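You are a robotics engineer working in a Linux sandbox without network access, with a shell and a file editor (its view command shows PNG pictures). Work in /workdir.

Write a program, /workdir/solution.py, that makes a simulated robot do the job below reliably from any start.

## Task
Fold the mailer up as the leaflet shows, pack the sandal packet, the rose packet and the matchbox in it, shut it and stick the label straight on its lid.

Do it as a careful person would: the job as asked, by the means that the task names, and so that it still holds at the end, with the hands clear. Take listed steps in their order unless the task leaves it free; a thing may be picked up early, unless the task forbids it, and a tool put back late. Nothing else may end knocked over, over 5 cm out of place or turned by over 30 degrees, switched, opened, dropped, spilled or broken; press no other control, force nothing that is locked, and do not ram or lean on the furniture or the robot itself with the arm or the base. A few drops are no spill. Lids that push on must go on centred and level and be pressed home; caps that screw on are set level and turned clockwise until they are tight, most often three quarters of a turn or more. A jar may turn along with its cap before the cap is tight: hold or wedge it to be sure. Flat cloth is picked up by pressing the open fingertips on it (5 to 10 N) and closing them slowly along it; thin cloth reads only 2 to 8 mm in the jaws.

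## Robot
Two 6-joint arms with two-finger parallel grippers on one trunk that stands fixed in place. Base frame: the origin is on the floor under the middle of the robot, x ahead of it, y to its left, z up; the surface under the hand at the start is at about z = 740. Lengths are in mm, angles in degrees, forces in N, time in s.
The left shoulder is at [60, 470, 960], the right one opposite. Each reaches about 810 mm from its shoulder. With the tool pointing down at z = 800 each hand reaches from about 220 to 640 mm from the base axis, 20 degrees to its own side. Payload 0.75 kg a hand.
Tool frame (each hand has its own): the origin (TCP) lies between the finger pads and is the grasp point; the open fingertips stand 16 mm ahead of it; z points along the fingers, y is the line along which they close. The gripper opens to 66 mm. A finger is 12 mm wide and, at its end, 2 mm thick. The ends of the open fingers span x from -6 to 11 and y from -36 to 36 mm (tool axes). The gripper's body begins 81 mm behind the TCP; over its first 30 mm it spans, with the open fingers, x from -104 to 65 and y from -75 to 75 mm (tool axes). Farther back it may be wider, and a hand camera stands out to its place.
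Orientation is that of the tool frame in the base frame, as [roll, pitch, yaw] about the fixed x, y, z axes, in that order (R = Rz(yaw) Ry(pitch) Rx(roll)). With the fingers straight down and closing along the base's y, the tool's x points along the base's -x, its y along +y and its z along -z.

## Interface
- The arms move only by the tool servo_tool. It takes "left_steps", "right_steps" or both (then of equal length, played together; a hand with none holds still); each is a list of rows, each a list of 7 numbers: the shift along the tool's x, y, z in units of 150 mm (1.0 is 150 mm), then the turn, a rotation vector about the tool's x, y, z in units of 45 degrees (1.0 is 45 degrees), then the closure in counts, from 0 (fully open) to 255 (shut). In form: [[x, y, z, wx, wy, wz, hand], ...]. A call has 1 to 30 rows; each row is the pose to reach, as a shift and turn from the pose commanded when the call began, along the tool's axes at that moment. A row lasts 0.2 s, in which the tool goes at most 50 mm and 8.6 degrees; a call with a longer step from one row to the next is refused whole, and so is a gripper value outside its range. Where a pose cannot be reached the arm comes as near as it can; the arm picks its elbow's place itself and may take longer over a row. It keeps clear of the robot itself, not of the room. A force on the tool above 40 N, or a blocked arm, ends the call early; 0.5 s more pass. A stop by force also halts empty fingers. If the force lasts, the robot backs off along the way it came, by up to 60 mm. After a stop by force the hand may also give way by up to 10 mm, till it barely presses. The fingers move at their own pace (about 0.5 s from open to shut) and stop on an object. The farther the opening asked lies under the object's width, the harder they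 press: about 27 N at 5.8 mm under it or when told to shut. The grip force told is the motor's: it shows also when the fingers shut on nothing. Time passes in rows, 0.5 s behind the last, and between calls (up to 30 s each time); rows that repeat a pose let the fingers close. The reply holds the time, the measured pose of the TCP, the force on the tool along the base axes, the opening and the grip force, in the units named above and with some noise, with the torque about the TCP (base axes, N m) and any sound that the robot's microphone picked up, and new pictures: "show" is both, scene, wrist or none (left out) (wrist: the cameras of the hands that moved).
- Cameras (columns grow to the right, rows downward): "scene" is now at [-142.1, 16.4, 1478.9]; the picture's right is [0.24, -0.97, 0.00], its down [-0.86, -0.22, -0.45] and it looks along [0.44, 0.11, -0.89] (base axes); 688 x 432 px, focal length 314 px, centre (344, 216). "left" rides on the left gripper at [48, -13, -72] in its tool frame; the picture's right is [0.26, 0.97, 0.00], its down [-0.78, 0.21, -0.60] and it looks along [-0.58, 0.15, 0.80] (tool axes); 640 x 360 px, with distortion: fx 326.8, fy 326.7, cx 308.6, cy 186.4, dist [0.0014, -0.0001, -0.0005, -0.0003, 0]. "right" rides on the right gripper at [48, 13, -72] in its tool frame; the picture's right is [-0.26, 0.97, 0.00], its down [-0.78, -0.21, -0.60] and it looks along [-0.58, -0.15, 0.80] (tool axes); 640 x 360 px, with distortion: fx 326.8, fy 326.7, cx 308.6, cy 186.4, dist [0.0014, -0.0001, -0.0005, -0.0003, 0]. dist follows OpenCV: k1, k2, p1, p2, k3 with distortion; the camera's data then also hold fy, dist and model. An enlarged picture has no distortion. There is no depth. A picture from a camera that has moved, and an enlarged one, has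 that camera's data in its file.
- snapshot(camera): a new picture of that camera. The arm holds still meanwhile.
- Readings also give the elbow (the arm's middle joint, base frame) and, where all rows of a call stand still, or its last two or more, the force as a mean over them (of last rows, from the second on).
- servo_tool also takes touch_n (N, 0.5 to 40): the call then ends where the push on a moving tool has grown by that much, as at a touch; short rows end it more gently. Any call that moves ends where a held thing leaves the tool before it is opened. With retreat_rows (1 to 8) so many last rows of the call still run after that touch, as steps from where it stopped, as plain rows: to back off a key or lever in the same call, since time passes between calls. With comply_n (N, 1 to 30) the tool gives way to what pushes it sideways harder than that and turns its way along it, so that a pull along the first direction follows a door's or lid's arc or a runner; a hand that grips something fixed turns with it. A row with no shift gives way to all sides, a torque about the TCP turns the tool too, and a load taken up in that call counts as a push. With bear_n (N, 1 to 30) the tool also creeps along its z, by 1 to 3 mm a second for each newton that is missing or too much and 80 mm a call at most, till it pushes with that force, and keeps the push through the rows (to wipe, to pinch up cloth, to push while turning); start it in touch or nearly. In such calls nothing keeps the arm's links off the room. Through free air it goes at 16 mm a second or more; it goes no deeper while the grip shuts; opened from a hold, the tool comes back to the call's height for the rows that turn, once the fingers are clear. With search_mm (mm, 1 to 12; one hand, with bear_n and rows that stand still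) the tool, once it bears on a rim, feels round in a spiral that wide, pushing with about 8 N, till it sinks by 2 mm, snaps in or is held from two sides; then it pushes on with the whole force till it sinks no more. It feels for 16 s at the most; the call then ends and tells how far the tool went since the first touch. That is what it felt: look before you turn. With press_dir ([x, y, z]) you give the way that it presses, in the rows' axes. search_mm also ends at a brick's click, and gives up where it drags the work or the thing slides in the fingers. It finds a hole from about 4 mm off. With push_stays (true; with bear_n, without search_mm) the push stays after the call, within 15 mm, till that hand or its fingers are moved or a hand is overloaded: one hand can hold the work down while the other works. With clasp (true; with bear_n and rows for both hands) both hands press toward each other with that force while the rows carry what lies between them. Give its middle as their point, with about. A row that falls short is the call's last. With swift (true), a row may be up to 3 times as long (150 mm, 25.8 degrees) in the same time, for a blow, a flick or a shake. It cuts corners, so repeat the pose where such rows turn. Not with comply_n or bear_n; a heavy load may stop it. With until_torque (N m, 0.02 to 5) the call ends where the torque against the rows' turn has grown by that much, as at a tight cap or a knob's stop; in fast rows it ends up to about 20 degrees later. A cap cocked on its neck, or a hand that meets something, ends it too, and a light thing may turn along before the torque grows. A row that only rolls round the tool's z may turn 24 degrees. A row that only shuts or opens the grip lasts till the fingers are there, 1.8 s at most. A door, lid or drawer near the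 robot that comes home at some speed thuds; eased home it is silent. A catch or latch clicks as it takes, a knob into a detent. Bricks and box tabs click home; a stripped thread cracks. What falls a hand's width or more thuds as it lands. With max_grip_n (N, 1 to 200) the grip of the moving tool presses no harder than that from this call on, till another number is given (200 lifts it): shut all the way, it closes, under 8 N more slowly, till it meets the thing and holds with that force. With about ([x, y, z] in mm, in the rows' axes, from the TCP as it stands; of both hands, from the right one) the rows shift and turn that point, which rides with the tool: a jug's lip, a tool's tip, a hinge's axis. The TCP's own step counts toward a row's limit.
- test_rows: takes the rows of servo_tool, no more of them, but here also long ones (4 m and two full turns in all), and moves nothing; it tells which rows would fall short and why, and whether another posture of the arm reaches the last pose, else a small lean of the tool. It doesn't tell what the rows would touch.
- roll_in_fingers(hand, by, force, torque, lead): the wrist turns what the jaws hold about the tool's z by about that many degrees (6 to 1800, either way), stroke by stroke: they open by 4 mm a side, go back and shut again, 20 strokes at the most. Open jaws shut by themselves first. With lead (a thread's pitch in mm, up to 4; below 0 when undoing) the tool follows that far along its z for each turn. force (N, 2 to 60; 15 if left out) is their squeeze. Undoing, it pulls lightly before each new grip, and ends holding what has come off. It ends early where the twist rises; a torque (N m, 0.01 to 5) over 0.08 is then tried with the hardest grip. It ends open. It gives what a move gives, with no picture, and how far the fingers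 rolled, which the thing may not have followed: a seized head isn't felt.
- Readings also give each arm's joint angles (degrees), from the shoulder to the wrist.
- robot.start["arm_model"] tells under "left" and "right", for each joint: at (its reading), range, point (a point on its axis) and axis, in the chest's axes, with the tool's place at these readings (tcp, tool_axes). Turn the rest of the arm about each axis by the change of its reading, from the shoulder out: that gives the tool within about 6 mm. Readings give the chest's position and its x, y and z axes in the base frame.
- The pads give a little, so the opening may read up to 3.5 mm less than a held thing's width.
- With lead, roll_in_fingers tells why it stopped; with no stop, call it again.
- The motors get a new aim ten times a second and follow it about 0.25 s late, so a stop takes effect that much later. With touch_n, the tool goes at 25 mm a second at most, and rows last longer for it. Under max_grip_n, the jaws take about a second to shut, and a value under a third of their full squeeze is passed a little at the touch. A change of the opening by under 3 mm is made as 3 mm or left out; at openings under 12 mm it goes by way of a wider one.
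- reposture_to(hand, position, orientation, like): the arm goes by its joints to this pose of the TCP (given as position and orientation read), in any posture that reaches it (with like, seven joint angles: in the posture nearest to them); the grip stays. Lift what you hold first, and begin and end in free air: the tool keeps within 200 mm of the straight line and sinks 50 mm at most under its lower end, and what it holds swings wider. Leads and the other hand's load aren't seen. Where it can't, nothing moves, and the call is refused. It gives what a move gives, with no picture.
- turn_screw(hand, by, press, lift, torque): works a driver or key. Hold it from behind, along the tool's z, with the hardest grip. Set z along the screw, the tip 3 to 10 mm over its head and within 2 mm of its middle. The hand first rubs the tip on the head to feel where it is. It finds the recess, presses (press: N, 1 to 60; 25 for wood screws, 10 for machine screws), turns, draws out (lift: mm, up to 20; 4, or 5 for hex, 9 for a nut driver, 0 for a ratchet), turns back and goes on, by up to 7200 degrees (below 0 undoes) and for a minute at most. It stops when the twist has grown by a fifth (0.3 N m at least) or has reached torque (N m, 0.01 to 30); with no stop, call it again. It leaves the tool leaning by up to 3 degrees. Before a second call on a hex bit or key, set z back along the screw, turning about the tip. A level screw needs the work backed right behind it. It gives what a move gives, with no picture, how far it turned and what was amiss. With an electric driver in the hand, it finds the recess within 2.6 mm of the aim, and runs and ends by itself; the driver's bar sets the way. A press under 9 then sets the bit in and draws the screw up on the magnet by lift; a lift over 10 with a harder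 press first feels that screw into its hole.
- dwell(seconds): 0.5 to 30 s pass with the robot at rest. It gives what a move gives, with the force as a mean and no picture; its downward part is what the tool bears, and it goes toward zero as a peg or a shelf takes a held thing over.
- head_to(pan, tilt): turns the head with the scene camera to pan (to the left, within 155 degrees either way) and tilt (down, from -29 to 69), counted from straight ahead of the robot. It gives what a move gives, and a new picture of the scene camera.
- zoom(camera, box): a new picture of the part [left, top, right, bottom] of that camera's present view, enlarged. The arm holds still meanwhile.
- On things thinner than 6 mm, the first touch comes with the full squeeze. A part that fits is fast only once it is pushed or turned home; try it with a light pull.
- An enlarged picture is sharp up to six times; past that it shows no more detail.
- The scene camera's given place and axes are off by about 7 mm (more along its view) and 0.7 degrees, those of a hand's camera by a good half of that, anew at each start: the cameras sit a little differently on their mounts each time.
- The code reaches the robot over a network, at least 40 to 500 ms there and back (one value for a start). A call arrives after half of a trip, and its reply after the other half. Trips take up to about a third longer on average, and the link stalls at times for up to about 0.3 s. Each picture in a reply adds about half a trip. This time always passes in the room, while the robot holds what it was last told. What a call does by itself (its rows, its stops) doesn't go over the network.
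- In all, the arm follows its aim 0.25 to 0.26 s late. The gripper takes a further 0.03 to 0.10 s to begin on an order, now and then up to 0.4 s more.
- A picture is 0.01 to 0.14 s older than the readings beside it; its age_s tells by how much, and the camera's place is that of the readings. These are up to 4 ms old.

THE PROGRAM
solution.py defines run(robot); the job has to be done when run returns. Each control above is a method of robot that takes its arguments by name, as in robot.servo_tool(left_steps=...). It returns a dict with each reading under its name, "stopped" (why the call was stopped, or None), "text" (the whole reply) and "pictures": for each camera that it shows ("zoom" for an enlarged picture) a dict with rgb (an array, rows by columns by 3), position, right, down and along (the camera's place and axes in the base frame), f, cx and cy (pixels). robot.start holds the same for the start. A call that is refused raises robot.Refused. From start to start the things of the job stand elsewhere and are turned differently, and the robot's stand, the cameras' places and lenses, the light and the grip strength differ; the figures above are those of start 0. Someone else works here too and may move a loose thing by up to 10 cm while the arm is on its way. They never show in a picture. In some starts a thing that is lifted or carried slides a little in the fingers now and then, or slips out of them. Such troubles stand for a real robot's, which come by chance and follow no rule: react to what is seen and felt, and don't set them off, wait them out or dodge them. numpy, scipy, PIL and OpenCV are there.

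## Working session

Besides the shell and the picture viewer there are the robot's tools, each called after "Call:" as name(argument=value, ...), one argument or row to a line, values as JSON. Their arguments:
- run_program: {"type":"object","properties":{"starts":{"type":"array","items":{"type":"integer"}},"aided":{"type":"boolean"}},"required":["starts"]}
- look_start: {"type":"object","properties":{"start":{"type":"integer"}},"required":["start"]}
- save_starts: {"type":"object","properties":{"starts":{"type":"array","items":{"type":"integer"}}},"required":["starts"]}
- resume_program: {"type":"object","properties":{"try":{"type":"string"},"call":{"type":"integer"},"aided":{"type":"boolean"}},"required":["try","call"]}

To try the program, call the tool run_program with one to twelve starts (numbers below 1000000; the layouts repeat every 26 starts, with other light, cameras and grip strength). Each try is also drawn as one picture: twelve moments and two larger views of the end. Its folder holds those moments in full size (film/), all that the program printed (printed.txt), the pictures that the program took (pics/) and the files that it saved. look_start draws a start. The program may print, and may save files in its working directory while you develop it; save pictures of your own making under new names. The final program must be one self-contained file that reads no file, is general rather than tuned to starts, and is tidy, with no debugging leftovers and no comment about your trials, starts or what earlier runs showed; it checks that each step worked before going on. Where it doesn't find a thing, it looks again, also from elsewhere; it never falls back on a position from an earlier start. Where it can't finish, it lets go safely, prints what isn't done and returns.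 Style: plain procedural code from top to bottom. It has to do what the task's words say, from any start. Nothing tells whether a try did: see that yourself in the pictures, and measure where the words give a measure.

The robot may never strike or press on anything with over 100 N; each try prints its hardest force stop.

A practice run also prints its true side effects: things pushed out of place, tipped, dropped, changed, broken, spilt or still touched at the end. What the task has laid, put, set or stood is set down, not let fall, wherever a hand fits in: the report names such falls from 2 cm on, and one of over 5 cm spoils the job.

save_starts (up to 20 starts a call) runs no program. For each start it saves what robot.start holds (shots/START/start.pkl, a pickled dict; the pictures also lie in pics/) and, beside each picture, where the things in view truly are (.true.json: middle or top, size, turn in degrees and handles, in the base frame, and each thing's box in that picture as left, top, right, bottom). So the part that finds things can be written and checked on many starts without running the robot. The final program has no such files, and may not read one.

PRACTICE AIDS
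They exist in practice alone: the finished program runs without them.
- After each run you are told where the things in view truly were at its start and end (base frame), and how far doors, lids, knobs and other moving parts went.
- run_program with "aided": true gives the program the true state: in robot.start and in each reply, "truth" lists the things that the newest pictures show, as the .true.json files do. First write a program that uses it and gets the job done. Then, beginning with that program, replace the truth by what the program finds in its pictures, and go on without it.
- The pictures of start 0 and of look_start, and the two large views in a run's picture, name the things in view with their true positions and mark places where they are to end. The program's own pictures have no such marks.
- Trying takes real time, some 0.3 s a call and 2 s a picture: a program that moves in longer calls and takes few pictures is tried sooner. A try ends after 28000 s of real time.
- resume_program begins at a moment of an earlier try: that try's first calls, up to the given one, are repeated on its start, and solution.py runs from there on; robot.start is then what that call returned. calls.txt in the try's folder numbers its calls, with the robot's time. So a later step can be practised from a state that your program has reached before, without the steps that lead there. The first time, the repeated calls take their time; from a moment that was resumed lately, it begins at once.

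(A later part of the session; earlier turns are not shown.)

```bash
cd /workdir; cat src/20_see.py src/22_track.py
```

```text
# ---------------------------------------------------------------- the flat blank

HALF_OUTLINE = [(11.2, -99), (83.3, -99), (83.3, -97.5), (105.5, -96), (130.3, -82), (130.3, -57), (127, -53.3),
                (133.8, -52), (133.8, -49.4), (184.9, -46.3), (184.9, -9.5), (187.8, -9), (187.8, 9), (184.9, 9.5),
                (184.9, 46.3), (133.8, 49.4), (133.8, 52), (127, 53.3), (130.3, 57), (130.3, 82), (105.5, 96),
                (83.3, 97.5), (80.3, 98.9), (90.7, 102.9), (100.8, 112.3), (109.5, 125.6), (117.5, 143), (117.5, 180.5),
                (78, 194), (78, 198), (73, 198), (73, 223), (71.6, 232.4), (65.3, 239.3), (55, 241.3)]
OUTLINE = np.array(HALF_OUTLINE + [(-x, y) for x, y in HALF_OUTLINE[::-1]] + [(-9, -92), (-4, -88.5), (4, -88.5), (9, -92)])


def edge_samples(polygon, step=4.0, shortest=9.0):
    """Points along an anticlockwise polygon, and the outward normals there."""
    points, normals = [], []
    for a, b in zip(polygon, np.roll(polygon, -1, 0)):
        length = np.linalg.norm(b - a)
        if length >= shortest:
            d = (b - a) / length
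            for t in np.linspace(3, length - 3, max(2, int(length / step))):
                points.append([*(a + d * t), 0])
                normals.append([d[1], -d[0], 0])
    return np.array(points), np.array(normals)


def warmth(rgb):
    """Red less blue; that as a share of the brightness, high on card and below zero on the table; and the brightness."""
    im = cv2.GaussianBlur(rgb.astype(np.float32), (0, 0), 0.7)
    red = im[..., 0] - im[..., 2]
    return red, red / (im.sum(2) + 20), im.sum(2)


def sample(image, uv):
    return map_coordinates(image, [uv[..., 1], uv[..., 0]], order=1, cval=np.nan)


def from_above(cam, x_range, y_range, pitch, height):
    """The picture laid on a level plane: rows run along the base's y, columns along its x."""
    x, y = np.meshgrid(np.arange(*x_range, pitch), np.arange(*y_range, pitch))
    uv = project(cam, np.stack([x, y, x * 0 + height], -1)).astype(np.float32)
    return cv2.remap(cam["rgb"], uv[..., 0], uv[..., 1], cv2.INTER_LINEAR)


def picture_normals(cam, points, along, outward):
    """Pixels of points on edges, and the edges' outward normals in the picture."""
    uv = project(cam, points)
    t = project(cam, points + along * 0.1) - uv
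    n = np.column_stack([t[:, 1], -t[:, 0]]) / np.linalg.norm(t, axis=1)[:, None]
    return uv, n * np.sign(((project(cam, points + outward * 0.1) - uv) * n).sum(1))[:, None]


def strongest(steps, offsets):
    """For each row of edge strengths, the offset of its peak and the peak's height."""
    top = steps.max(1, keepdims=True)
    near = abs(np.arange(steps.shape[1])[None] - steps.argmax(1)[:, None]) < 5
    weight = np.clip(steps - 0.6 * top, 0, None) * near
    return (weight * offsets).sum(1) / (weight.sum(1) + 1e-9), top[:, 0]


def card_edges(images, uv, normals, reach):
    """Where card gives way to table or white paper along each normal, within reach pixels."""
    offsets = np.arange(-reach - 3, reach + 3.01, 0.5)
    line = uv[:, None] + offsets[None, :, None] * normals[:, None]
    red, share, bright = (sample(image, line) for image in images)
    paper = (share[:, 12:] < np.minimum(0.09, share[:, :-12] - 0.06)) & (bright[:, 12:] > bright[:, :-12] * 1.1)
    crossing = (share[:, :-12] > 0.06) & ((share[:, 12:] < -0.02) | paper)
    shift, strength = strongest(np.nan_to_num(np.where(crossing, red[:, 4:-8] - red[:, 8:-4], 0)), offsets[6:-6])
    return uv + shift[:, None] * normals, strength > 5


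def fit_to_blank(cam, pose, reaches=(30, 16, 8, 4, 3)):
    """The camera, moved till the flat blank at pose fits its picture; None if it does not fit."""
    images = warmth(cam["rgb"])
    local, outward = edge_samples(OUTLINE)
    outward = outward @ rz(pose[2]).T
    for reach in reaches:
        points = place(pose, local)
        points[:, 2] += np.where(((cam["p"] - points) * outward).sum(1) > 0, 0.4, CARD)
        uv, normals = picture_normals(cam, points, np.cross(outward, UP), outward)
        found, ok = card_edges(images, uv, normals, reach)
        if ok.sum() < 60:
            return None

        def misfit(x):
            return np.r_[((project(nudged(cam, x), points[ok]) - found[ok]) * normals[ok]).sum(1), x * 0.02]

        fit = least_squares(misfit, np.zeros(6), loss="cauchy", f_scale=max(0.5, reach / 6))
        cam = nudged(cam, fit.x)
    return dict(cam, support=int(ok.sum())) if np.median(abs(fit.fun)) < 0.45 and ok.sum() > 80 else None


def zoom_on(points, margin=12):
    """An enlarged scene picture that holds all the points, with the scene camera's corrected pose."""
    wide = S["scene"]
    height, width = wide["rgb"].shape[:2]
    uv = project(wide, np.asarray(points))
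    low, high = uv.min(0) - margin, uv.max(0) + margin
    half = np.minimum(max((high[0] - low[0]) / width, (high[1] - low[1]) / height, 1 / 6), 1) * vec(width, height) / 2
    middle = np.clip((low + high) / 2, half, vec(width, height) - half)
    box = [int(round(x)) for x in (*(middle - half), *(middle + half))]
    return dict(camera_of(S["robot"].zoom(camera="scene", box=box)["pictures"]["zoom"]), p=wide["p"], R=wide["R"])


def blank_pose_seen(cam, pose):
    """The flat blank's pose near a rough one, with the camera's pose taken as right; None if it does not fit."""
    fitted = fit_to_blank(cam, pose)
    if fitted is None:
        return None
    corners = place(pose, np.c_[OUTLINE, np.full(len(OUTLINE), CARD)])
    uv = project(fitted, corners)
    fit = least_squares(lambda x: (project(cam, place(x, np.c_[OUTLINE, np.full(len(OUTLINE), CARD)])) - uv).ravel(), pose)
    return fit.x


# ---------------------------------------------------------------- calibration

def finger_edges(opening):
    """Points on the fingers' outlines as a hand camera sees them (tool axes), with directions along and outward."""
    near, far = vec(7.6, opening / 2, 16), vec(-2.3, opening / 2, 16)
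    back = near + vec(0, 2.3, 0)
    lines = [(near, far, vec(0, -0.5, 1), np.linspace(0.2, 0.8, 6)),
             (far, far + vec(-0.353, 0.096, -1) * 35, vec(-1, -1, 0), np.linspace(0.1, 1, 10)),
             (back, back + vec(0.198, 0.443, -1) * 35, vec(1, 1, 0), np.linspace(0.1, 1, 10))]
    rows = [np.array([a + (b - a) * t, unit(b - a), out]) * vec(1, side, 1)
            for side in (1, -1) for a, b, out, ts in lines for t in ts]
    return np.array(rows).transpose(1, 0, 2)


def find_fingers(mounted, pictures, opening):
    """The fingers' outline in the pictures of a hand camera whose pose is given in the tool's axes."""
    points, along, outward = finger_edges(opening)
    bright = cv2.GaussianBlur(np.mean([rgb.max(2) for rgb in pictures], 0).astype(np.float32), (0, 0), 0.7)
    level = np.log(bright + 25)

    def contrast(shift):
        uv, n = picture_normals(nudged(mounted, np.r_[shift, 0, 0, 0]), points, along, outward)
        return np.nanmean(np.clip(sample(level, uv + 4 * n) - sample(level, uv - 4 * n), -0.4, 0.4))

    grid = np.arange(-12, 12.1, 2)
    shift = max((vec(x, y, z) for x in grid for y in grid for z in (-9, -6, -3, 0, 3, 6, 9)), key=contrast)
    for reach in (10, 6, 3):
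        uv, n = picture_normals(nudged(mounted, np.r_[shift, 0, 0, 0]), points, along, outward)
        offsets = np.arange(-reach - 1, reach + 1.01, 0.5)
        line = np.nan_to_num(sample(bright, uv[:, None] + offsets[None, :, None] * n[:, None]))
        found = uv + strongest(line[:, 2:] - line[:, :-2], offsets[1:-1])[0][:, None] * n
        shift = least_squares(lambda x: ((project(nudged(mounted, np.r_[x, 0, 0, 0]), points) - found) * n).sum(1),
                              shift, loss="cauchy", f_scale=reach / 6).x
    return points, found, n


def viewing_poses(hand, target):
    """Poses from which a hand's camera sees the target, with the wrist bent and rolled in many ways."""
    side = SIDE[hand]
    out = unit((target - shoulder(hand)) * vec(1, 1, 0))
    across = np.cross(UP, out) * side
    poses = []
    for lean, sideways, roll in ((5, 0, -40), (25, 20, -110), (15, -28, 30), (35, -10, 100), (45, 10, 150), (0, 15, 60)):
        along = unit(-UP + out * np.tan(np.radians(lean)) + across * np.tan(np.radians(sideways)))
        R = tool_axes(along, across * side) @ rz(-roll * side)
        look = R @ vec(-0.58, 0.15 * side, 0.80)
        p = target - unit(look - UP * 0.35) * 290 - R @ vec(48, -13 * side, -72)
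        p = np.clip(p, vec(270, -200, 890), vec(500, 250, 1000))
        for _ in range(30):
            if reachable(hand, p, R) and joints_for(hand, p, R)[2] > 40:
                poses.append((p, R))
                break
            p = p - out * 10
    return poses


def survey(hand, blank):
    """Look at the flat blank from several poses; each view tells where the hand's camera truly was."""
    views, pictures = [], []
    for p, R in viewing_poses(hand, place(blank, (0, 50, 0))):
        if play({hand: rows_swing(hand, p, R, OPEN, rest=3)}, show="wrist"):
            continue
        reply = S["reply"]
        told = camera_of(reply["pictures"][hand])
        tcp, axes = read_pose(reply, hand)
        mounted = dict(told, p=axes.T @ (told["p"] - tcp), R=axes.T @ told["R"])
        pictures.append(told["rgb"])
        for twist in (0, -4, 4):
            fitted = fit_to_blank(nudged(told, np.r_[0, 0, 0, axes[:, 2] * twist]), blank)
            if fitted is not None:
                views.append((read_joints(reply, hand), fitted))
                break
    play({hand: rows_swing(hand, *parked(hand))})
    if len(views) < 4:
        return None
    return dict(views=views, mounted=mounted, fingers=find_fingers(mounted, pictures, reply[hand + "_opening"]))


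def solve_calibration(surveys, blank):
    """Joint offsets and camera mounts of both arms, and the blank's true pose, that explain all the views."""
    spread = np.r_[np.tile([1.5, 0.4, 0.4, 3, 2, 5, 4, 4, 4, 0.4, 0.4, 0.4], 2), 15, 15, 2]

    def misfit(x):
        errors = [x / spread * 0.6]
        shift = rz(x[26])
        for k, hand in enumerate(HANDS):
            own = x[12 * k:12 * k + 12]
            mounted = nudged(surveys[hand]["mounted"], own[6:])
            for q, seen in surveys[hand]["views"]:
                p, R = forward(hand, q + own[:6])
                axes = shift @ seen["R"] @ mounted["R"].T
                centre = shift @ (seen["p"] - place(blank, (0, 0, 0))) + place(blank, (0, 0, 0)) + vec(x[24], x[25], 0)
                errors.append(np.r_[centre - axes @ mounted["p"] - p, turn_of(axes @ R.T) * 4])
            points, found, normals = surveys[hand]["fingers"]
            errors.append(((project(mounted, points) - found) * normals).sum(1))
        return np.concatenate(errors)

    fit = least_squares(misfit, np.zeros(27))
    fit = least_squares(misfit, fit.x, loss="soft_l1", f_scale=0.7)
    for k, hand in enumerate(HANDS):
        S["offset"][hand] = fit.x[12 * k:12 * k + 6]
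        S["mount"][hand] = nudged(surveys[hand]["mounted"], fit.x[12 * k + 6:12 * k + 12])
    return blank + fit.x[24:], float(np.sqrt(np.mean(fit.fun**2)))


def find_blank():
    """Find the flat blank in the scene picture."""
    for _ in range(3):
        cam = zoom_on([(x, y, TABLE) for x in (200, 680) for y in (-300, 400)], margin=0)
        rough, score = search_mailer(cam)
        if score > 0.45:
            cam = zoom_on(place(rough, np.c_[OUTLINE, OUTLINE[:, 0] * 0]))
            pose = blank_pose_seen(cam, rough)
            if pose is not None:
                return pose, cam
    raise Failed("the flat mailer was not found")


def calibrate():
    """Use the flat blank as a target to learn where the fingers and the cameras truly are."""
    play({hand: rows_swing(hand, *parked(hand), OPEN) for hand in HANDS})
    S["scene"] = camera_of(S["robot"].head_to(pan=2, tilt=50)["pictures"]["scene"])
    blank, cam = find_blank()
    for _ in range(4):
        surveys = {hand: survey(hand, blank) for hand in HANDS}
        before, (blank, cam) = blank, find_blank()
        if None in surveys.values() or np.abs(wrap(blank - before)).max() > 1.0:
            continue
        true_blank, error = solve_calibration(surveys, blank)
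        fitted = fit_to_blank(cam, true_blank, (60, 30, 16, 8, 4, 3))
        note("calibrated", [len(s["views"]) for s in surveys.values()], error, true_blank, S["offset"])
        if error < 1.2 and fitted is not None:
            S["scene"].update(p=fitted["p"], R=fitted["R"])
            S["box"] = true_blank
            return
    raise Failed("the arms could not be calibrated on the blank")


# ---------------------------------------------------------------- the mailer in a picture

def list_rims():
    """Points round all panels: each one's panel, place in the flat blank, way outward, and whether it is on a cut."""
    rows = []
    for k, (name, (_, _, _, outline)) in enumerate(PANELS.items()):
        creases = [panel[1:3] for other, panel in PANELS.items() if name in (other, panel[0]) and panel[0]]
        for p, n in zip(*edge_samples(np.array(outline, float), 5.0, 7.0)):
            rows.append((k, *p[:2], CARD / 2, *n, all(abs((p[:2] - spot) @ out) > 1 for spot, out in creases)))
    rows = np.array(rows)
    return rows[:, 0].astype(int), rows[:, 1:4], rows[:, 4:7], rows[:, 7] > 0


def map_panels():
    chart = np.full((400, 400), 255, np.uint8)
    for k, (_, _, _, outline) in enumerate(PANELS.values()):
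        cv2.fillPoly(chart, [np.round(np.array(outline) + (200, 120)).astype(np.int32)], k)
    return chart


RIM_PANEL, RIM_POINTS, RIM_OUTWARD, RIM_CUT = list_rims()
PANEL_CHART = map_panels()
GRID = np.argwhere(PANEL_CHART[::7, ::7] < 255) * 7
FLAT_PANEL = np.r_[RIM_PANEL, PANEL_CHART[GRID[:, 0], GRID[:, 1]]]
FLAT = np.r_[RIM_POINTS, np.c_[GRID[:, ::-1] - (200, 120), np.zeros(len(GRID))]]


def panel_frames(pose, angles):
    """The turns and shifts that take each panel's points from the flat blank to the base frame."""
    frames = {"floor": (rz(pose[2]), vec(pose[0], pose[1], TABLE))}
    for name, (parent, crease, out, _) in list(PANELS.items())[1:]:
        pivot, M = vec(*crease, CARD / 2), turn(vec(out[1], -out[0], 0) * angles[name])
        frames[name] = frames[parent][0] @ M, frames[parent][0] @ (pivot - M @ pivot) + frames[parent][1]
    return np.array([f[0] for f in frames.values()]), np.array([f[1] for f in frames.values()])


def carried(frames, panels, points):
    return np.einsum("nij,nj->ni", frames[0][panels], points) + frames[1][panels]


def mailer_mask(cam, frames):
    mask = np.zeros(cam["rgb"].shape[:2], np.uint8)
    for (_, _, _, outline), M, shift in zip(PANELS.values(), *frames):
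        for z in (0, CARD):
            corners = project(cam, np.c_[outline, np.full(len(outline), z)] @ M.T + shift)
            cv2.fillPoly(mask, [np.round(corners * 16).astype(np.int32)], 1, shift=4)
    return cv2.morphologyEx(mask, cv2.MORPH_CLOSE, np.ones((7, 7), np.uint8))


def hidden_by_mailer(cam, frames, points):
    hidden = np.zeros(len(points), bool)
    for k, (M, shift) in enumerate(zip(*frames)):
        eye, ends = (cam["p"] - shift) @ M - UP * CARD / 2, (points - shift) @ M - UP * CARD / 2
        crossing = eye + (ends - eye) * (eye[2] / (eye[2] - ends[:, 2:] + 1e-9))
        u, v = np.clip(crossing[:, :2] + (200, 120), 0, 399).astype(int).T
        hidden |= (ends[:, 2] * np.sign(eye[2]) < -1) & (PANEL_CHART[v, u] == k)
    return hidden


def in_view(cam, uv):
    """Which pixels lie in the picture and are not covered by an arm."""
    inside = np.all((uv > 4) & (uv < vec(*cam["rgb"].shape[1::-1]) - 5), 1)
    for centres, radii in cam.get("arms", ()):
        sizes = cam["f"] * radii / ((centres - cam["p"]) @ cam["R"][:, 2])
        inside &= np.all(np.linalg.norm(uv[:, None] - project(cam, centres), axis=2) > sizes + 3, 1)
    return inside


def rim_normals(cam, frames):
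    """The rim points' pixels, the rims' normals there, and whether a rim is seen from the side well enough."""
    uv = project(cam, carried(frames, RIM_PANEL, RIM_POINTS))
    along = project(cam, carried(frames, RIM_PANEL, RIM_POINTS + np.cross(RIM_OUTWARD, UP))) - uv
    length = np.linalg.norm(along, axis=1, keepdims=True)
    return uv, along[:, ::-1] * (1, -1) / (length + 1e-9), length[:, 0] > 0.3 * np.median(length)


def outline_marks(cam, frames, images, reach):
    """Points on the mailer's outline: their panels, places in the flat blank, normals, where they were found, and if."""
    uv, normals, clear = rim_normals(cam, frames)
    thick = ((project(cam, carried(frames, RIM_PANEL, RIM_POINTS + UP * CARD / 2)) - uv) * normals).sum(1)
    mask = mailer_mask(cam, frames).astype(float)
    ahead, behind = (sample(mask, uv + sign * normals * (abs(thick)[:, None] + 2.5)) for sign in (1, -1))
    keep, sign = (abs(behind - ahead) > 0.9) & clear & in_view(cam, uv), np.sign(behind - ahead)
    points, normals = (RIM_POINTS + np.outer(np.sign(thick) * sign, UP) * CARD / 2)[keep], (normals * sign[:, None])[keep]
    found, ok = card_edges(images, project(cam, carried(frames, RIM_PANEL[keep], points)), normals, reach)
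    return RIM_PANEL[keep], points, normals, found, ok


def flute_marks(cam, frames, images, reach):
    """The same for cut edges that face the camera, which the pattern of their flutes tells from shadows."""
    uv, normals, clear = rim_normals(cam, frames)
    points = carried(frames, RIM_PANEL, RIM_POINTS)
    facing = ((carried(frames, RIM_PANEL, RIM_POINTS + RIM_OUTWARD) - points) * (cam["p"] - points)).sum(1)
    keep = RIM_CUT & clear & (facing > 0.6 * np.linalg.norm(cam["p"] - points, axis=1)) & ~hidden_by_mailer(cam, frames, points)
    keep &= in_view(cam, uv)
    uv, normals, offsets = uv[keep], normals[keep], np.arange(-reach, reach + 0.01, 0.5)
    line = uv[:, None] + offsets[None, :, None] * normals[:, None]
    patch = sample(cam["rgb"][..., 0].astype(np.float32), line[:, :, None] + np.arange(-6, 7)[:, None] * (normals[:, ::-1] * (1, -1))[:, None, None])
    ripple = np.median(abs(patch[..., 4:] - 2 * patch[..., 2:-2] + patch[..., :-4]), 2) / (patch.mean(2) + 30)
    shift, strength = strongest(np.nan_to_num(ripple * (sample(images[1], line) > 0.08)), offsets)
    return RIM_PANEL[keep], RIM_POINTS[keep], normals, uv + shift[:, None] * normals, strength > 0.15


def fit_mailer(cam, pose, angles, doubts, reaches=(24, 12, 6, 3)):
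    """The mailer's pose, and the angles of the creases named in doubts (each with its spread), that fit its edges.
    Also the share of its outline that was found where it should be."""
    images, names = warmth(cam["rgb"]), list(doubts)
    start = np.r_[pose, [angles[name] for name in names]]
    x, spread, share = start, np.r_[30, 30, 10, list(doubts.values())], 0.0

    def frames_of(x):
        return panel_frames(x, {**angles, **dict(zip(names, x[3:]))})

    for reach in reaches:
        outline, flutes = (marks(cam, frames_of(x), images, reach) for marks in (outline_marks, flute_marks))
        panels, points, normals, found = (np.concatenate([a[outline[4]], b[flutes[4]]]) for a, b in zip(outline[:4], flutes))
        if outline[4].sum() < 20:
            return pose, angles, 0.0

        def misfit(x):
            return np.r_[((project(cam, carried(frames_of(x), panels, points)) - found) * normals).sum(1), (x - start) / spread * 2]

        def loss(z):
            return np.where(np.arange(len(z)) < len(panels), [np.log1p(z), 1 / (1 + z), -1 / (1 + z)**2], [z, z * 0 + 1, z * 0])

        fit = least_squares(misfit, x, loss=loss, f_scale=max(0.8, reach / 4), xtol=1e-4, max_nfev=15)
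        x, share = fit.x, (abs(fit.fun[:outline[4].sum()]) < 1.5).sum() / len(outline[4])
    return x[:3], {**angles, **dict(zip(names, x[3:]))}, share * all((-15 < x[3:]) & (x[3:] < 140))


def search_mailer(cam):
    """Rough pose of the mailer, folded as last seen, and how well the picture bears it out (0 to 1)."""
    pitch, x0, y0, size = 4.0, 60, -460, 72
    share = warmth(from_above(cam, (x0, 900), (y0, 560), pitch, TABLE))[1]
    votes = ((share > 0.09) & (share < 0.36)).astype(np.float32) - (share < -0.02)
    best = (-1, None)
    for yaw in range(-180, 180, 3):
        shape = np.zeros((2 * size + 1, 2 * size + 1), np.uint8)
        for (_, _, _, outline), M, shift in zip(PANELS.values(), *panel_frames(vec(*S["box"][:2], yaw), S["angles"])):
            rays = np.c_[outline, np.zeros(len(outline))] @ M.T + shift - cam["p"]
            shadow = cam["p"][:2] + rays[:, :2] * (TABLE - cam["p"][2]) / rays[:, 2:]
            cv2.fillPoly(shape, [np.round(((shadow - S["box"][:2]) / pitch + size) * 16).astype(np.int32)], 1, shift=4)
        band = cv2.dilate(shape, np.ones((9, 9), np.uint8)) - shape
        kernel = (shape / shape.sum() - band / band.sum()).astype(np.float32) / 2
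        _, score, _, (u, v) = cv2.minMaxLoc(cv2.filter2D(votes, -1, kernel, borderType=cv2.BORDER_CONSTANT))
        if score > best[0]:
            best = (score, vec(x0 + u * pitch, y0 + v * pitch, yaw))
    return best[1], best[0]
```

```bash
cd /workdir; cat src/24_things.py src/25_hand.py src/26_room.py
```

```text
# ---------------------------------------------------------------- the goods and the label in a picture

GOODS = {"sandal packet": (38, 70, 22), "rose packet": (38, 70, 22), "matchbox": (37, 56, 17)}
SIZES = {**{name: (width - 1, length - 1, height) for name, (width, length, height) in GOODS.items()}, "label": (60, 80, 0)}
HUES = {"sandal packet": [(27, 10, 0.55, 9)], "rose packet": [(-12, 22, 0.25, 9)],
        "matchbox": [(48, 10, 0.58, 9), (4, 12, 0.6, 9), (12, 20, 0.17, 0.68)]}
FEEDER_TOP = 75.0


def likeness(rgb, name, dark=True):
    """How much each pixel looks like that thing, from 0 to 1. HUES has its colours: hue, leeway, least saturation,
    and greatest brightness as a multiple of the picture's. The dark ones, which shaded card shares, can be left out."""
    hue, saturation, value = cv2.cvtColor(cv2.GaussianBlur(rgb.astype(np.float32), (0, 0), 0.6), cv2.COLOR_RGB2HSV).transpose(2, 0, 1)
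    bright = value / np.median(value)
    if name == "label":
        return np.clip((bright - 1.1) * 2.5, 0, 1) * np.clip((0.36 - saturation) * 12, 0, 1)
    like = np.max([np.clip([(width - abs(wrap(hue - middle))) / 4 + 0.5, (saturation - least) * 10 + 0.5, (most - bright) * 8 + 0.5], 0, 1).prod(0)
                   for middle, width, least, most in HUES[name] if dark or most > 1], 0) * np.clip(value / 8 - 1, 0, 1)
    return cv2.morphologyEx(like, cv2.MORPH_CLOSE, np.ones((5, 5)))


def block_corners(pose, size, base):
    return place(pose, [(x * size[0] / 2, y * size[1] / 2, base + z * size[2]) for x in (-1, 1) for y in (-1, 1) for z in (0, 1)])


def block_guesses(cam, image, size, base):
    """The few poses on the table where the image is high within the block and low around it."""
    pitch, x0, y0, half = 3.0, 170, -560, 26
    plan = from_above(dict(cam, rgb=image), (x0, 790), (y0, 560), pitch, TABLE + base + size[2] / 2)
    grid = np.stack(np.meshgrid(*[np.arange(-half, half + 1) * pitch] * 2), -1)
    scores = []
    for yaw in range(0, 180, 10):
        outside = (abs(grid @ rz(yaw)[:2, :2]) - vec(*size[:2]) / 2).max(2)
        inner, band = outside < 0, abs(outside - 8 - size[2] / 2) < 5
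        scores.append(cv2.filter2D(plan, -1, (inner / inner.sum() - band / band.sum()).astype(np.float32)))
    scores, guesses = np.array(scores), []
    while len(guesses) < 4 and scores.max() > 0.25:
        k, v, u = np.unravel_index(scores.argmax(), scores.shape)
        guesses.append(vec(x0 + u * pitch, y0 + v * pitch, 10 * k))
        scores[:, max(0, v - 12):v + 13, max(0, u - 12):u + 13] = 0
    return guesses


def fit_block(cam, image, pose, size, base):
    """The pose at which a block's outline lies on the image's edges, and the share of the outline that does."""
    scale = cam["f"] / np.linalg.norm(place(pose, (0, 0, base)) - cam["p"])
    for reach in np.array([12, 7, 4, 2.5]) * scale + 1:
        hull = cv2.convexHull(project(cam, block_corners(pose, size, base)).astype(np.float32), returnPoints=False)[:, 0]
        corners = block_corners(np.zeros(3), size, base)[hull] - UP * TABLE
        sides = [(a + (b - a) * t, b - a) for a, b in zip(corners, np.roll(corners, -1, 0))
                 for t in np.linspace(0.1, 0.9, int(np.linalg.norm(b - a) / 3))]
        local, along = np.array(sides).transpose(1, 0, 2)
        uv = project(cam, place(pose, local))
        seen = in_view(cam, uv)
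        normals = (project(cam, place(pose, local + along * 0.01)) - uv)[:, ::-1] * (1, -1)
        normals *= (np.sign((normals * (uv - uv.mean(0))).sum(1)) / np.linalg.norm(normals, axis=1))[:, None]
        offsets, gap = np.arange(-reach, reach + 0.01, 0.5), max(1.2, scale)
        inner, outer, beyond = (sample(image, uv[:, None] + (offsets + d)[None, :, None] * normals[:, None]) for d in (-gap, gap, 4 * gap))
        shift, strength = strongest(np.nan_to_num(inner - np.maximum(outer, beyond)), offsets)
        found, ok = uv + shift[:, None] * normals, (strength > 0.3) & seen
        if ok.sum() < 15:
            return pose, 0.0
        fit = least_squares(lambda x: ((project(cam, place(x, local[ok])) - found[ok]) * normals[ok]).sum(1), pose,
                            loss="cauchy", f_scale=reach / 4)
        pose = fit.x
    return pose, (abs(fit.fun) < 0.4 + 1.1 * scale).sum() / max(seen.sum(), len(seen) / 2)


def find_thing(cam, name, base, near=None, least=0.55):
    """The pose of a good or the label that lies at that height, near a pose or anywhere in the picture; or None.
    A good may also lie on its side."""
    image, size = likeness(cam["rgb"], name), SIZES[name]
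    fits = [fit_block(cam, image, guess, size, base) for guess in (block_guesses(cam, image, size, base) if near is None else [near])]
    pose, share = max(fits, key=lambda fit: fit[1], default=(None, 0))
    if name in GOODS and 0 < share < 0.87:
        on_side = fit_block(cam, image, pose, size[::-1], base)
        pose, share = on_side if on_side[1] > max(share + 0.12, 0.7) else (pose, share)
    S["share"] = sorted(round(float(f[1]), 2) for f in fits) + [round(float(share), 2)]
    return pose if share > least else None


# ---------------------------------------------------------------- hand poses

def counts(opening):
    return int(round(np.clip(255 * (1 - opening / 66), 0, 255)))


def opening_of(hand):
    return S["reply"][hand + "_opening"]


def leaning(towards, closing, mount):
    """Tool axes from directions in the mailer's axes: where the wrist lies from the fingertips, the line along
    which the fingers close, and the side on which the bulky camera mount is to stand."""
    R = tool_axes(-way(*towards), way(*closing))
    return R if R[:, 0] @ way(*mount) < 0 else R @ rz(180)


def tip_at(point, R, side=0, opening=0.0):
    """TCP pose that puts a fingertip (that on the side of a direction, or the middle of both) at a point."""
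    finger = np.sign(R[:, 1] @ side) if np.ndim(side) else 0
    return point - R @ (TIP + vec(0, finger * opening / 2, 0)), R


def tip_of(hand, side=0):
    p, R = pose_of(hand)
    return p - tip_at(np.zeros(3), R, side, opening_of(hand))[0]


def corner_drop(R):
    """How far a fingertip's lower corner lies under the middle of its end."""
    return 5 * abs(R[2, 0])


def move(hand, poses, step=20.0, opening=None, rest=0, **options):
    grip = None if opening is None else counts(opening)
    return play({hand: rows_through(hand, poses, step, grip, rest)}, **options)


def shifted(pose, by):
    return pose[0] + by, pose[1]


def wait(seconds):
    S["reply"] = S["robot"].dwell(seconds=seconds)


# ---------------------------------------------------------------- keeping clear of things

def arm_balls(hand, q, opening):
    """Balls that together hold a hand and its forearm: their centres and radii. q are the true joints."""
    p, R = forward(hand, q)
    balls = [(-82, 0, -100, 28), (50, -13 * SIDE[hand], -78, 14)] + [(0, 0, z, 33) for z in (-130, -165, -200)]
    for s in (1, -1):
        balls += [(2 - 3 * t, s * (opening / 2 + 2 + 12 * t), 16 - 70 * t, 4 + 16 * t) for t in (0.05, 0.2, 0.4, 0.65, 1)]
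        balls += [(x, s * y, -93, 19) for x in (-12, 12) for y in (14, 40, 64)] + [(0, s * y, -112, 23) for y in (20, 55)]
        balls += [(x, s * (opening / 2 + 12), -72, 14) for x in (-21, 21)]
    if hand == "right" and S["carrying"] in GOODS:
        balls += [(x, 0, 12, 24) for x in (-20, 20)]
    if hand == "left" and S["carrying"] == "label":
        balls += [(x, 0, z, 18) for x in (-20, 20) for z in (35, 75)]
    balls, fore = np.array(balls), (rz(q[0]) @ ry(q[1] + q[2] - 90))[:, 0]
    forearm = p - R[:, 2] * HAND - np.outer(np.arange(35, FOREARM, 35), fore)
    return np.vstack([p + balls[:, :3] @ R.T, forearm]), np.r_[balls[:, 3], np.full(len(forearm), 34)]


def balls_now(hand):
    return arm_balls(hand, S["aim"][hand] + S["offset"][hand], 66 * (1 - S["grip"][hand] / 255))


def block_points(pose, size, shift=(0, 0, 0)):
    """Points all through a block that stands on the table."""
    axes = [np.linspace(-a / 2, a / 2, int(a / 9) + 2) for a in size]
    return place(pose, np.stack(np.meshgrid(*axes), -1).reshape(-1, 3) + (0, 0, size[2] / 2) + shift)


def mailer_points():
    return carried(panel_frames(S["box"], S["angles"]), FLAT_PANEL, FLAT)


def obstacles(without=None, mailer=True):
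    goods = [block_points(pose, GOODS[name]) for name, pose in S["goods"].items() if name not in (without, S["carrying"])]
    return cKDTree(np.vstack([S["clutter"], *goods] + [mailer_points()] * mailer))


def room_for(hand, q, opening, things):
    """How far the hand, at these joints, keeps from the things, the robot's plate and the other arm."""
    centres, radii = arm_balls(hand, q + S["offset"][hand], opening)
    others, other_radii = balls_now(other(hand))
    plate = np.hypot(np.maximum(centres[:, 0] - 190, 0), np.maximum(centres[:, 2] - 830, 0))
    arm = (np.linalg.norm(centres[:, None] - others, axis=2) - other_radii).min(1)
    return (np.min([things.query(centres, distance_upper_bound=80)[0], plate, arm, centres[:, 2] - TABLE + 8], 0) - radii).min()


def plan_swing(hand, goal, opening):
    """A path of the joints to a goal, bowed upward, inward or aside as little as it takes to keep clear."""
    start, things, t = S["aim"][hand], obstacles(), np.linspace(0, 1, 41)[:, None]
    ends = [(forward(hand, q)[0], room_for(hand, q, opening, things)) for q in (start, goal)]
    bows = [vec(aside * SIDE[hand], -up - inward / 2, inward, 0, up / 2, 0)
            for up in (0, 5, 10, 17, 26, 36) for inward in (0, 14, 30) for aside in (0, 8, 18, 32)]
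    best = (-np.inf, None)
    for bow in sorted(bows, key=np.linalg.norm):
        path = start + (goal - start) * t * t * (3 - 2 * t) + np.sin(np.pi * t) * bow
        path = np.clip(path, np.minimum(JOINT_LOW + 3, np.minimum(start, goal)), np.maximum(JOINT_HIGH - 3, np.maximum(start, goal)))
        spare = np.inf
        for q in path[1:-1]:
            p = forward(hand, q)[0]
            wanted = min(22, *[room - 3 + 0.2 * np.linalg.norm(p - end) for end, room in ends])
            spare = min(spare, room_for(hand, q, opening, things) - wanted)
            if spare <= best[0]:
                break
        if spare > best[0]:
            best = (spare, path)
        if spare >= 0:
            break
    if best[0] < 0: note("  tight swing", hand, best[0], [e[1] for e in ends])
    return best[1]


def swing(hand, pose, opening=None, rest=0, **options):
    """Take the hand through the air to a pose."""
    now, S["trim"][hand] = 66 * (1 - S["grip"][hand] / 255), np.zeros(6)
    path = plan_swing(hand, joints_for(hand, *pose), now if opening is None else max(now, opening))
    return play({hand: rows_along(hand, path, None if opening is None else counts(opening), rest)}, **options)


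def is_parked(hand):
    return np.linalg.norm(aim_of(hand)[0] - parked(hand)[0]) < 20


def park(*hands):
    for hand in sorted(hands, key=lambda hand: -aim_of(hand)[0][2]):
        if not is_parked(hand):
            swing(hand, parked(hand))


def other(hand):
    return HANDS[hand == "left"]


# ---------------------------------------------------------------- looking

def scene_view(points, margin=12):
    return dict(zoom_on(points, margin), arms=[balls_now(hand) for hand in HANDS])


def whole_table():
    return scene_view([(x, y, TABLE) for x in (220, 700) for y in (-360, 400)], 0)


def hand_view(hand):
    """The newest picture of a hand's camera, with the camera's true pose."""
    p, R = pose_of(hand)
    centres, radii = arm_balls(hand, read_joints(S["reply"], hand) + S["offset"][hand], opening_of(hand))
    fingers, mount = (centres - p) @ R[:, 2] > -40, S["mount"][hand]
    return dict(S["reply"]["pictures"][hand], p=p + R @ mount["p"], R=R @ mount["R"], arms=[(centres[fingers], radii[fingers])])


def best_fit(cam, guesses, spreads):
    """The fit of the mailer from the first guess at its creases' angles, unless a later one is clearly better."""
    best = fit_mailer(cam, S["box"], guesses[0], spreads)
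    for angles in guesses[1:]:
        if best[2] < 0.85:
            fit = fit_mailer(cam, S["box"], angles, spreads)
            best = fit if fit[2] > best[2] + 0.02 else best
    return best


def glance(doubts, *others):
    """The mailer's pose and its creases' angles while the hands stay on it. doubts gives the likely angles of creases
    that have moved and by how much they may be off; others are further guesses."""
    likely = {**S["angles"], **{name: angle for name, (angle, _) in doubts.items()}}
    cam = scene_view(carried(panel_frames(S["box"], likely), FLAT_PANEL, FLAT), 18)
    pose, angles, share = best_fit(cam, [likely] + [{**likely, **guess} for guess in others], {name: spread for name, (_, spread) in doubts.items()})
    note("  glance", share, pose - S["box"], *["%s=%.1f(%.1f)" % (name, angles[name], ang(name)) for name in doubts])
    return pose if share > 0.5 and np.linalg.norm(pose - S["box"]) < 10 else S["box"], angles


def look(doubts=None):
    """With the hands out of the way, find the mailer again, and the angles of those creases that are in doubt."""
    park(*HANDS)
    doubts = {**{name: (S["angles"][name], 1.5) for name in ("front", "back")}, **(doubts or {})}
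    before, spreads = S["box"], {name: spread for name, (_, spread) in doubts.items()}
    guesses = [{**S["angles"], **{name: angle for name, (angle, _) in doubts.items()}}, S["angles"]]
    for attempt in range(3):
        if attempt:
            S["angles"] = guesses[attempt - 1]
            S["box"] = search_mailer(whole_table())[0]
        S["angles"] = guesses[0]
        pose, angles, share = best_fit(scene_view(mailer_points(), 18), guesses, spreads)
        if share > 0.55:
            S["box"], S["angles"] = vec(*pose[:2], wrap(pose[2] + 90) - 90), angles
            note("look", share, seen_against_truth(spreads))
            return
        note("  lost %.2f" % share, pose, angles_now())
        S["box"] = before
    raise Failed("the mailer was lost from sight")


def find_on_table(name, near=None):
    """Measure a good or the label in a close view; look for it all over the table if it is not near that pose."""
    base = FEEDER_TOP if name == "label" else CARD / 2
    sides = [(130, 450), (-60, 300)] if name == "label" else [(-400, 40), (-140, 300), (-540, -160)]
    for side in [None] + sides + sides[:1]:
        if side:
            near = find_thing(scene_view([(x, y, TABLE + base) for x in (260, 750) for y in side], 0), name, base, least=0.45)
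        if near is not None:
            pose = find_thing(scene_view(block_corners(near, SIZES[name], base)), name, base, near, 0.6)
            note(name, S["share"], thing_against_truth(name, pose))
            if pose is not None:
                return vec(*pose[:2], wrap(pose[2] + 90, 180) - 90)
    raise Failed(f"the {name} was not found")


def find_clutter():
    """Note where the things stand that are no part of the job: whatever is not the table's colour, and the feeder."""
    cam, pitch = scene_view([(x, y, TABLE) for x in (250, 720) for y in (-500, 320)], 0), 5
    plan = from_above(cam, (250, 720), (-500, 320), pitch, TABLE)
    hue, saturation, _ = cv2.cvtColor(plan.astype(np.float32), cv2.COLOR_RGB2HSV).transpose(2, 0, 1)
    vivid = (abs(hue - 195) > 38) & (saturation > 0.33)
    v, u = np.nonzero(cv2.morphologyEx(((warmth(plan)[1] > -0.015) | vivid).astype(np.uint8), cv2.MORPH_OPEN, np.ones((3, 3))))
    spots = np.c_[250 + u * pitch, -500 + v * pitch, u * 0 + TABLE]
    feeder = np.vstack([block_points(S["label"], (120, 118, FEEDER_TOP), (0, 42, 0)),
                        block_points(S["label"], (60, 24, 1), (0, -28, FEEDER_TOP))])
    known = np.vstack([mailer_points(), feeder] + [block_points(pose, GOODS[name]) for name, pose in S["goods"].items()])
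    spots = spots[cKDTree(project(cam, known)).query(project(cam, spots))[0] > 12 * cam["f"] / 900]
    S["clutter"] = np.vstack([spots + UP * z for z in (8, 28, 46)] + [feeder])
```

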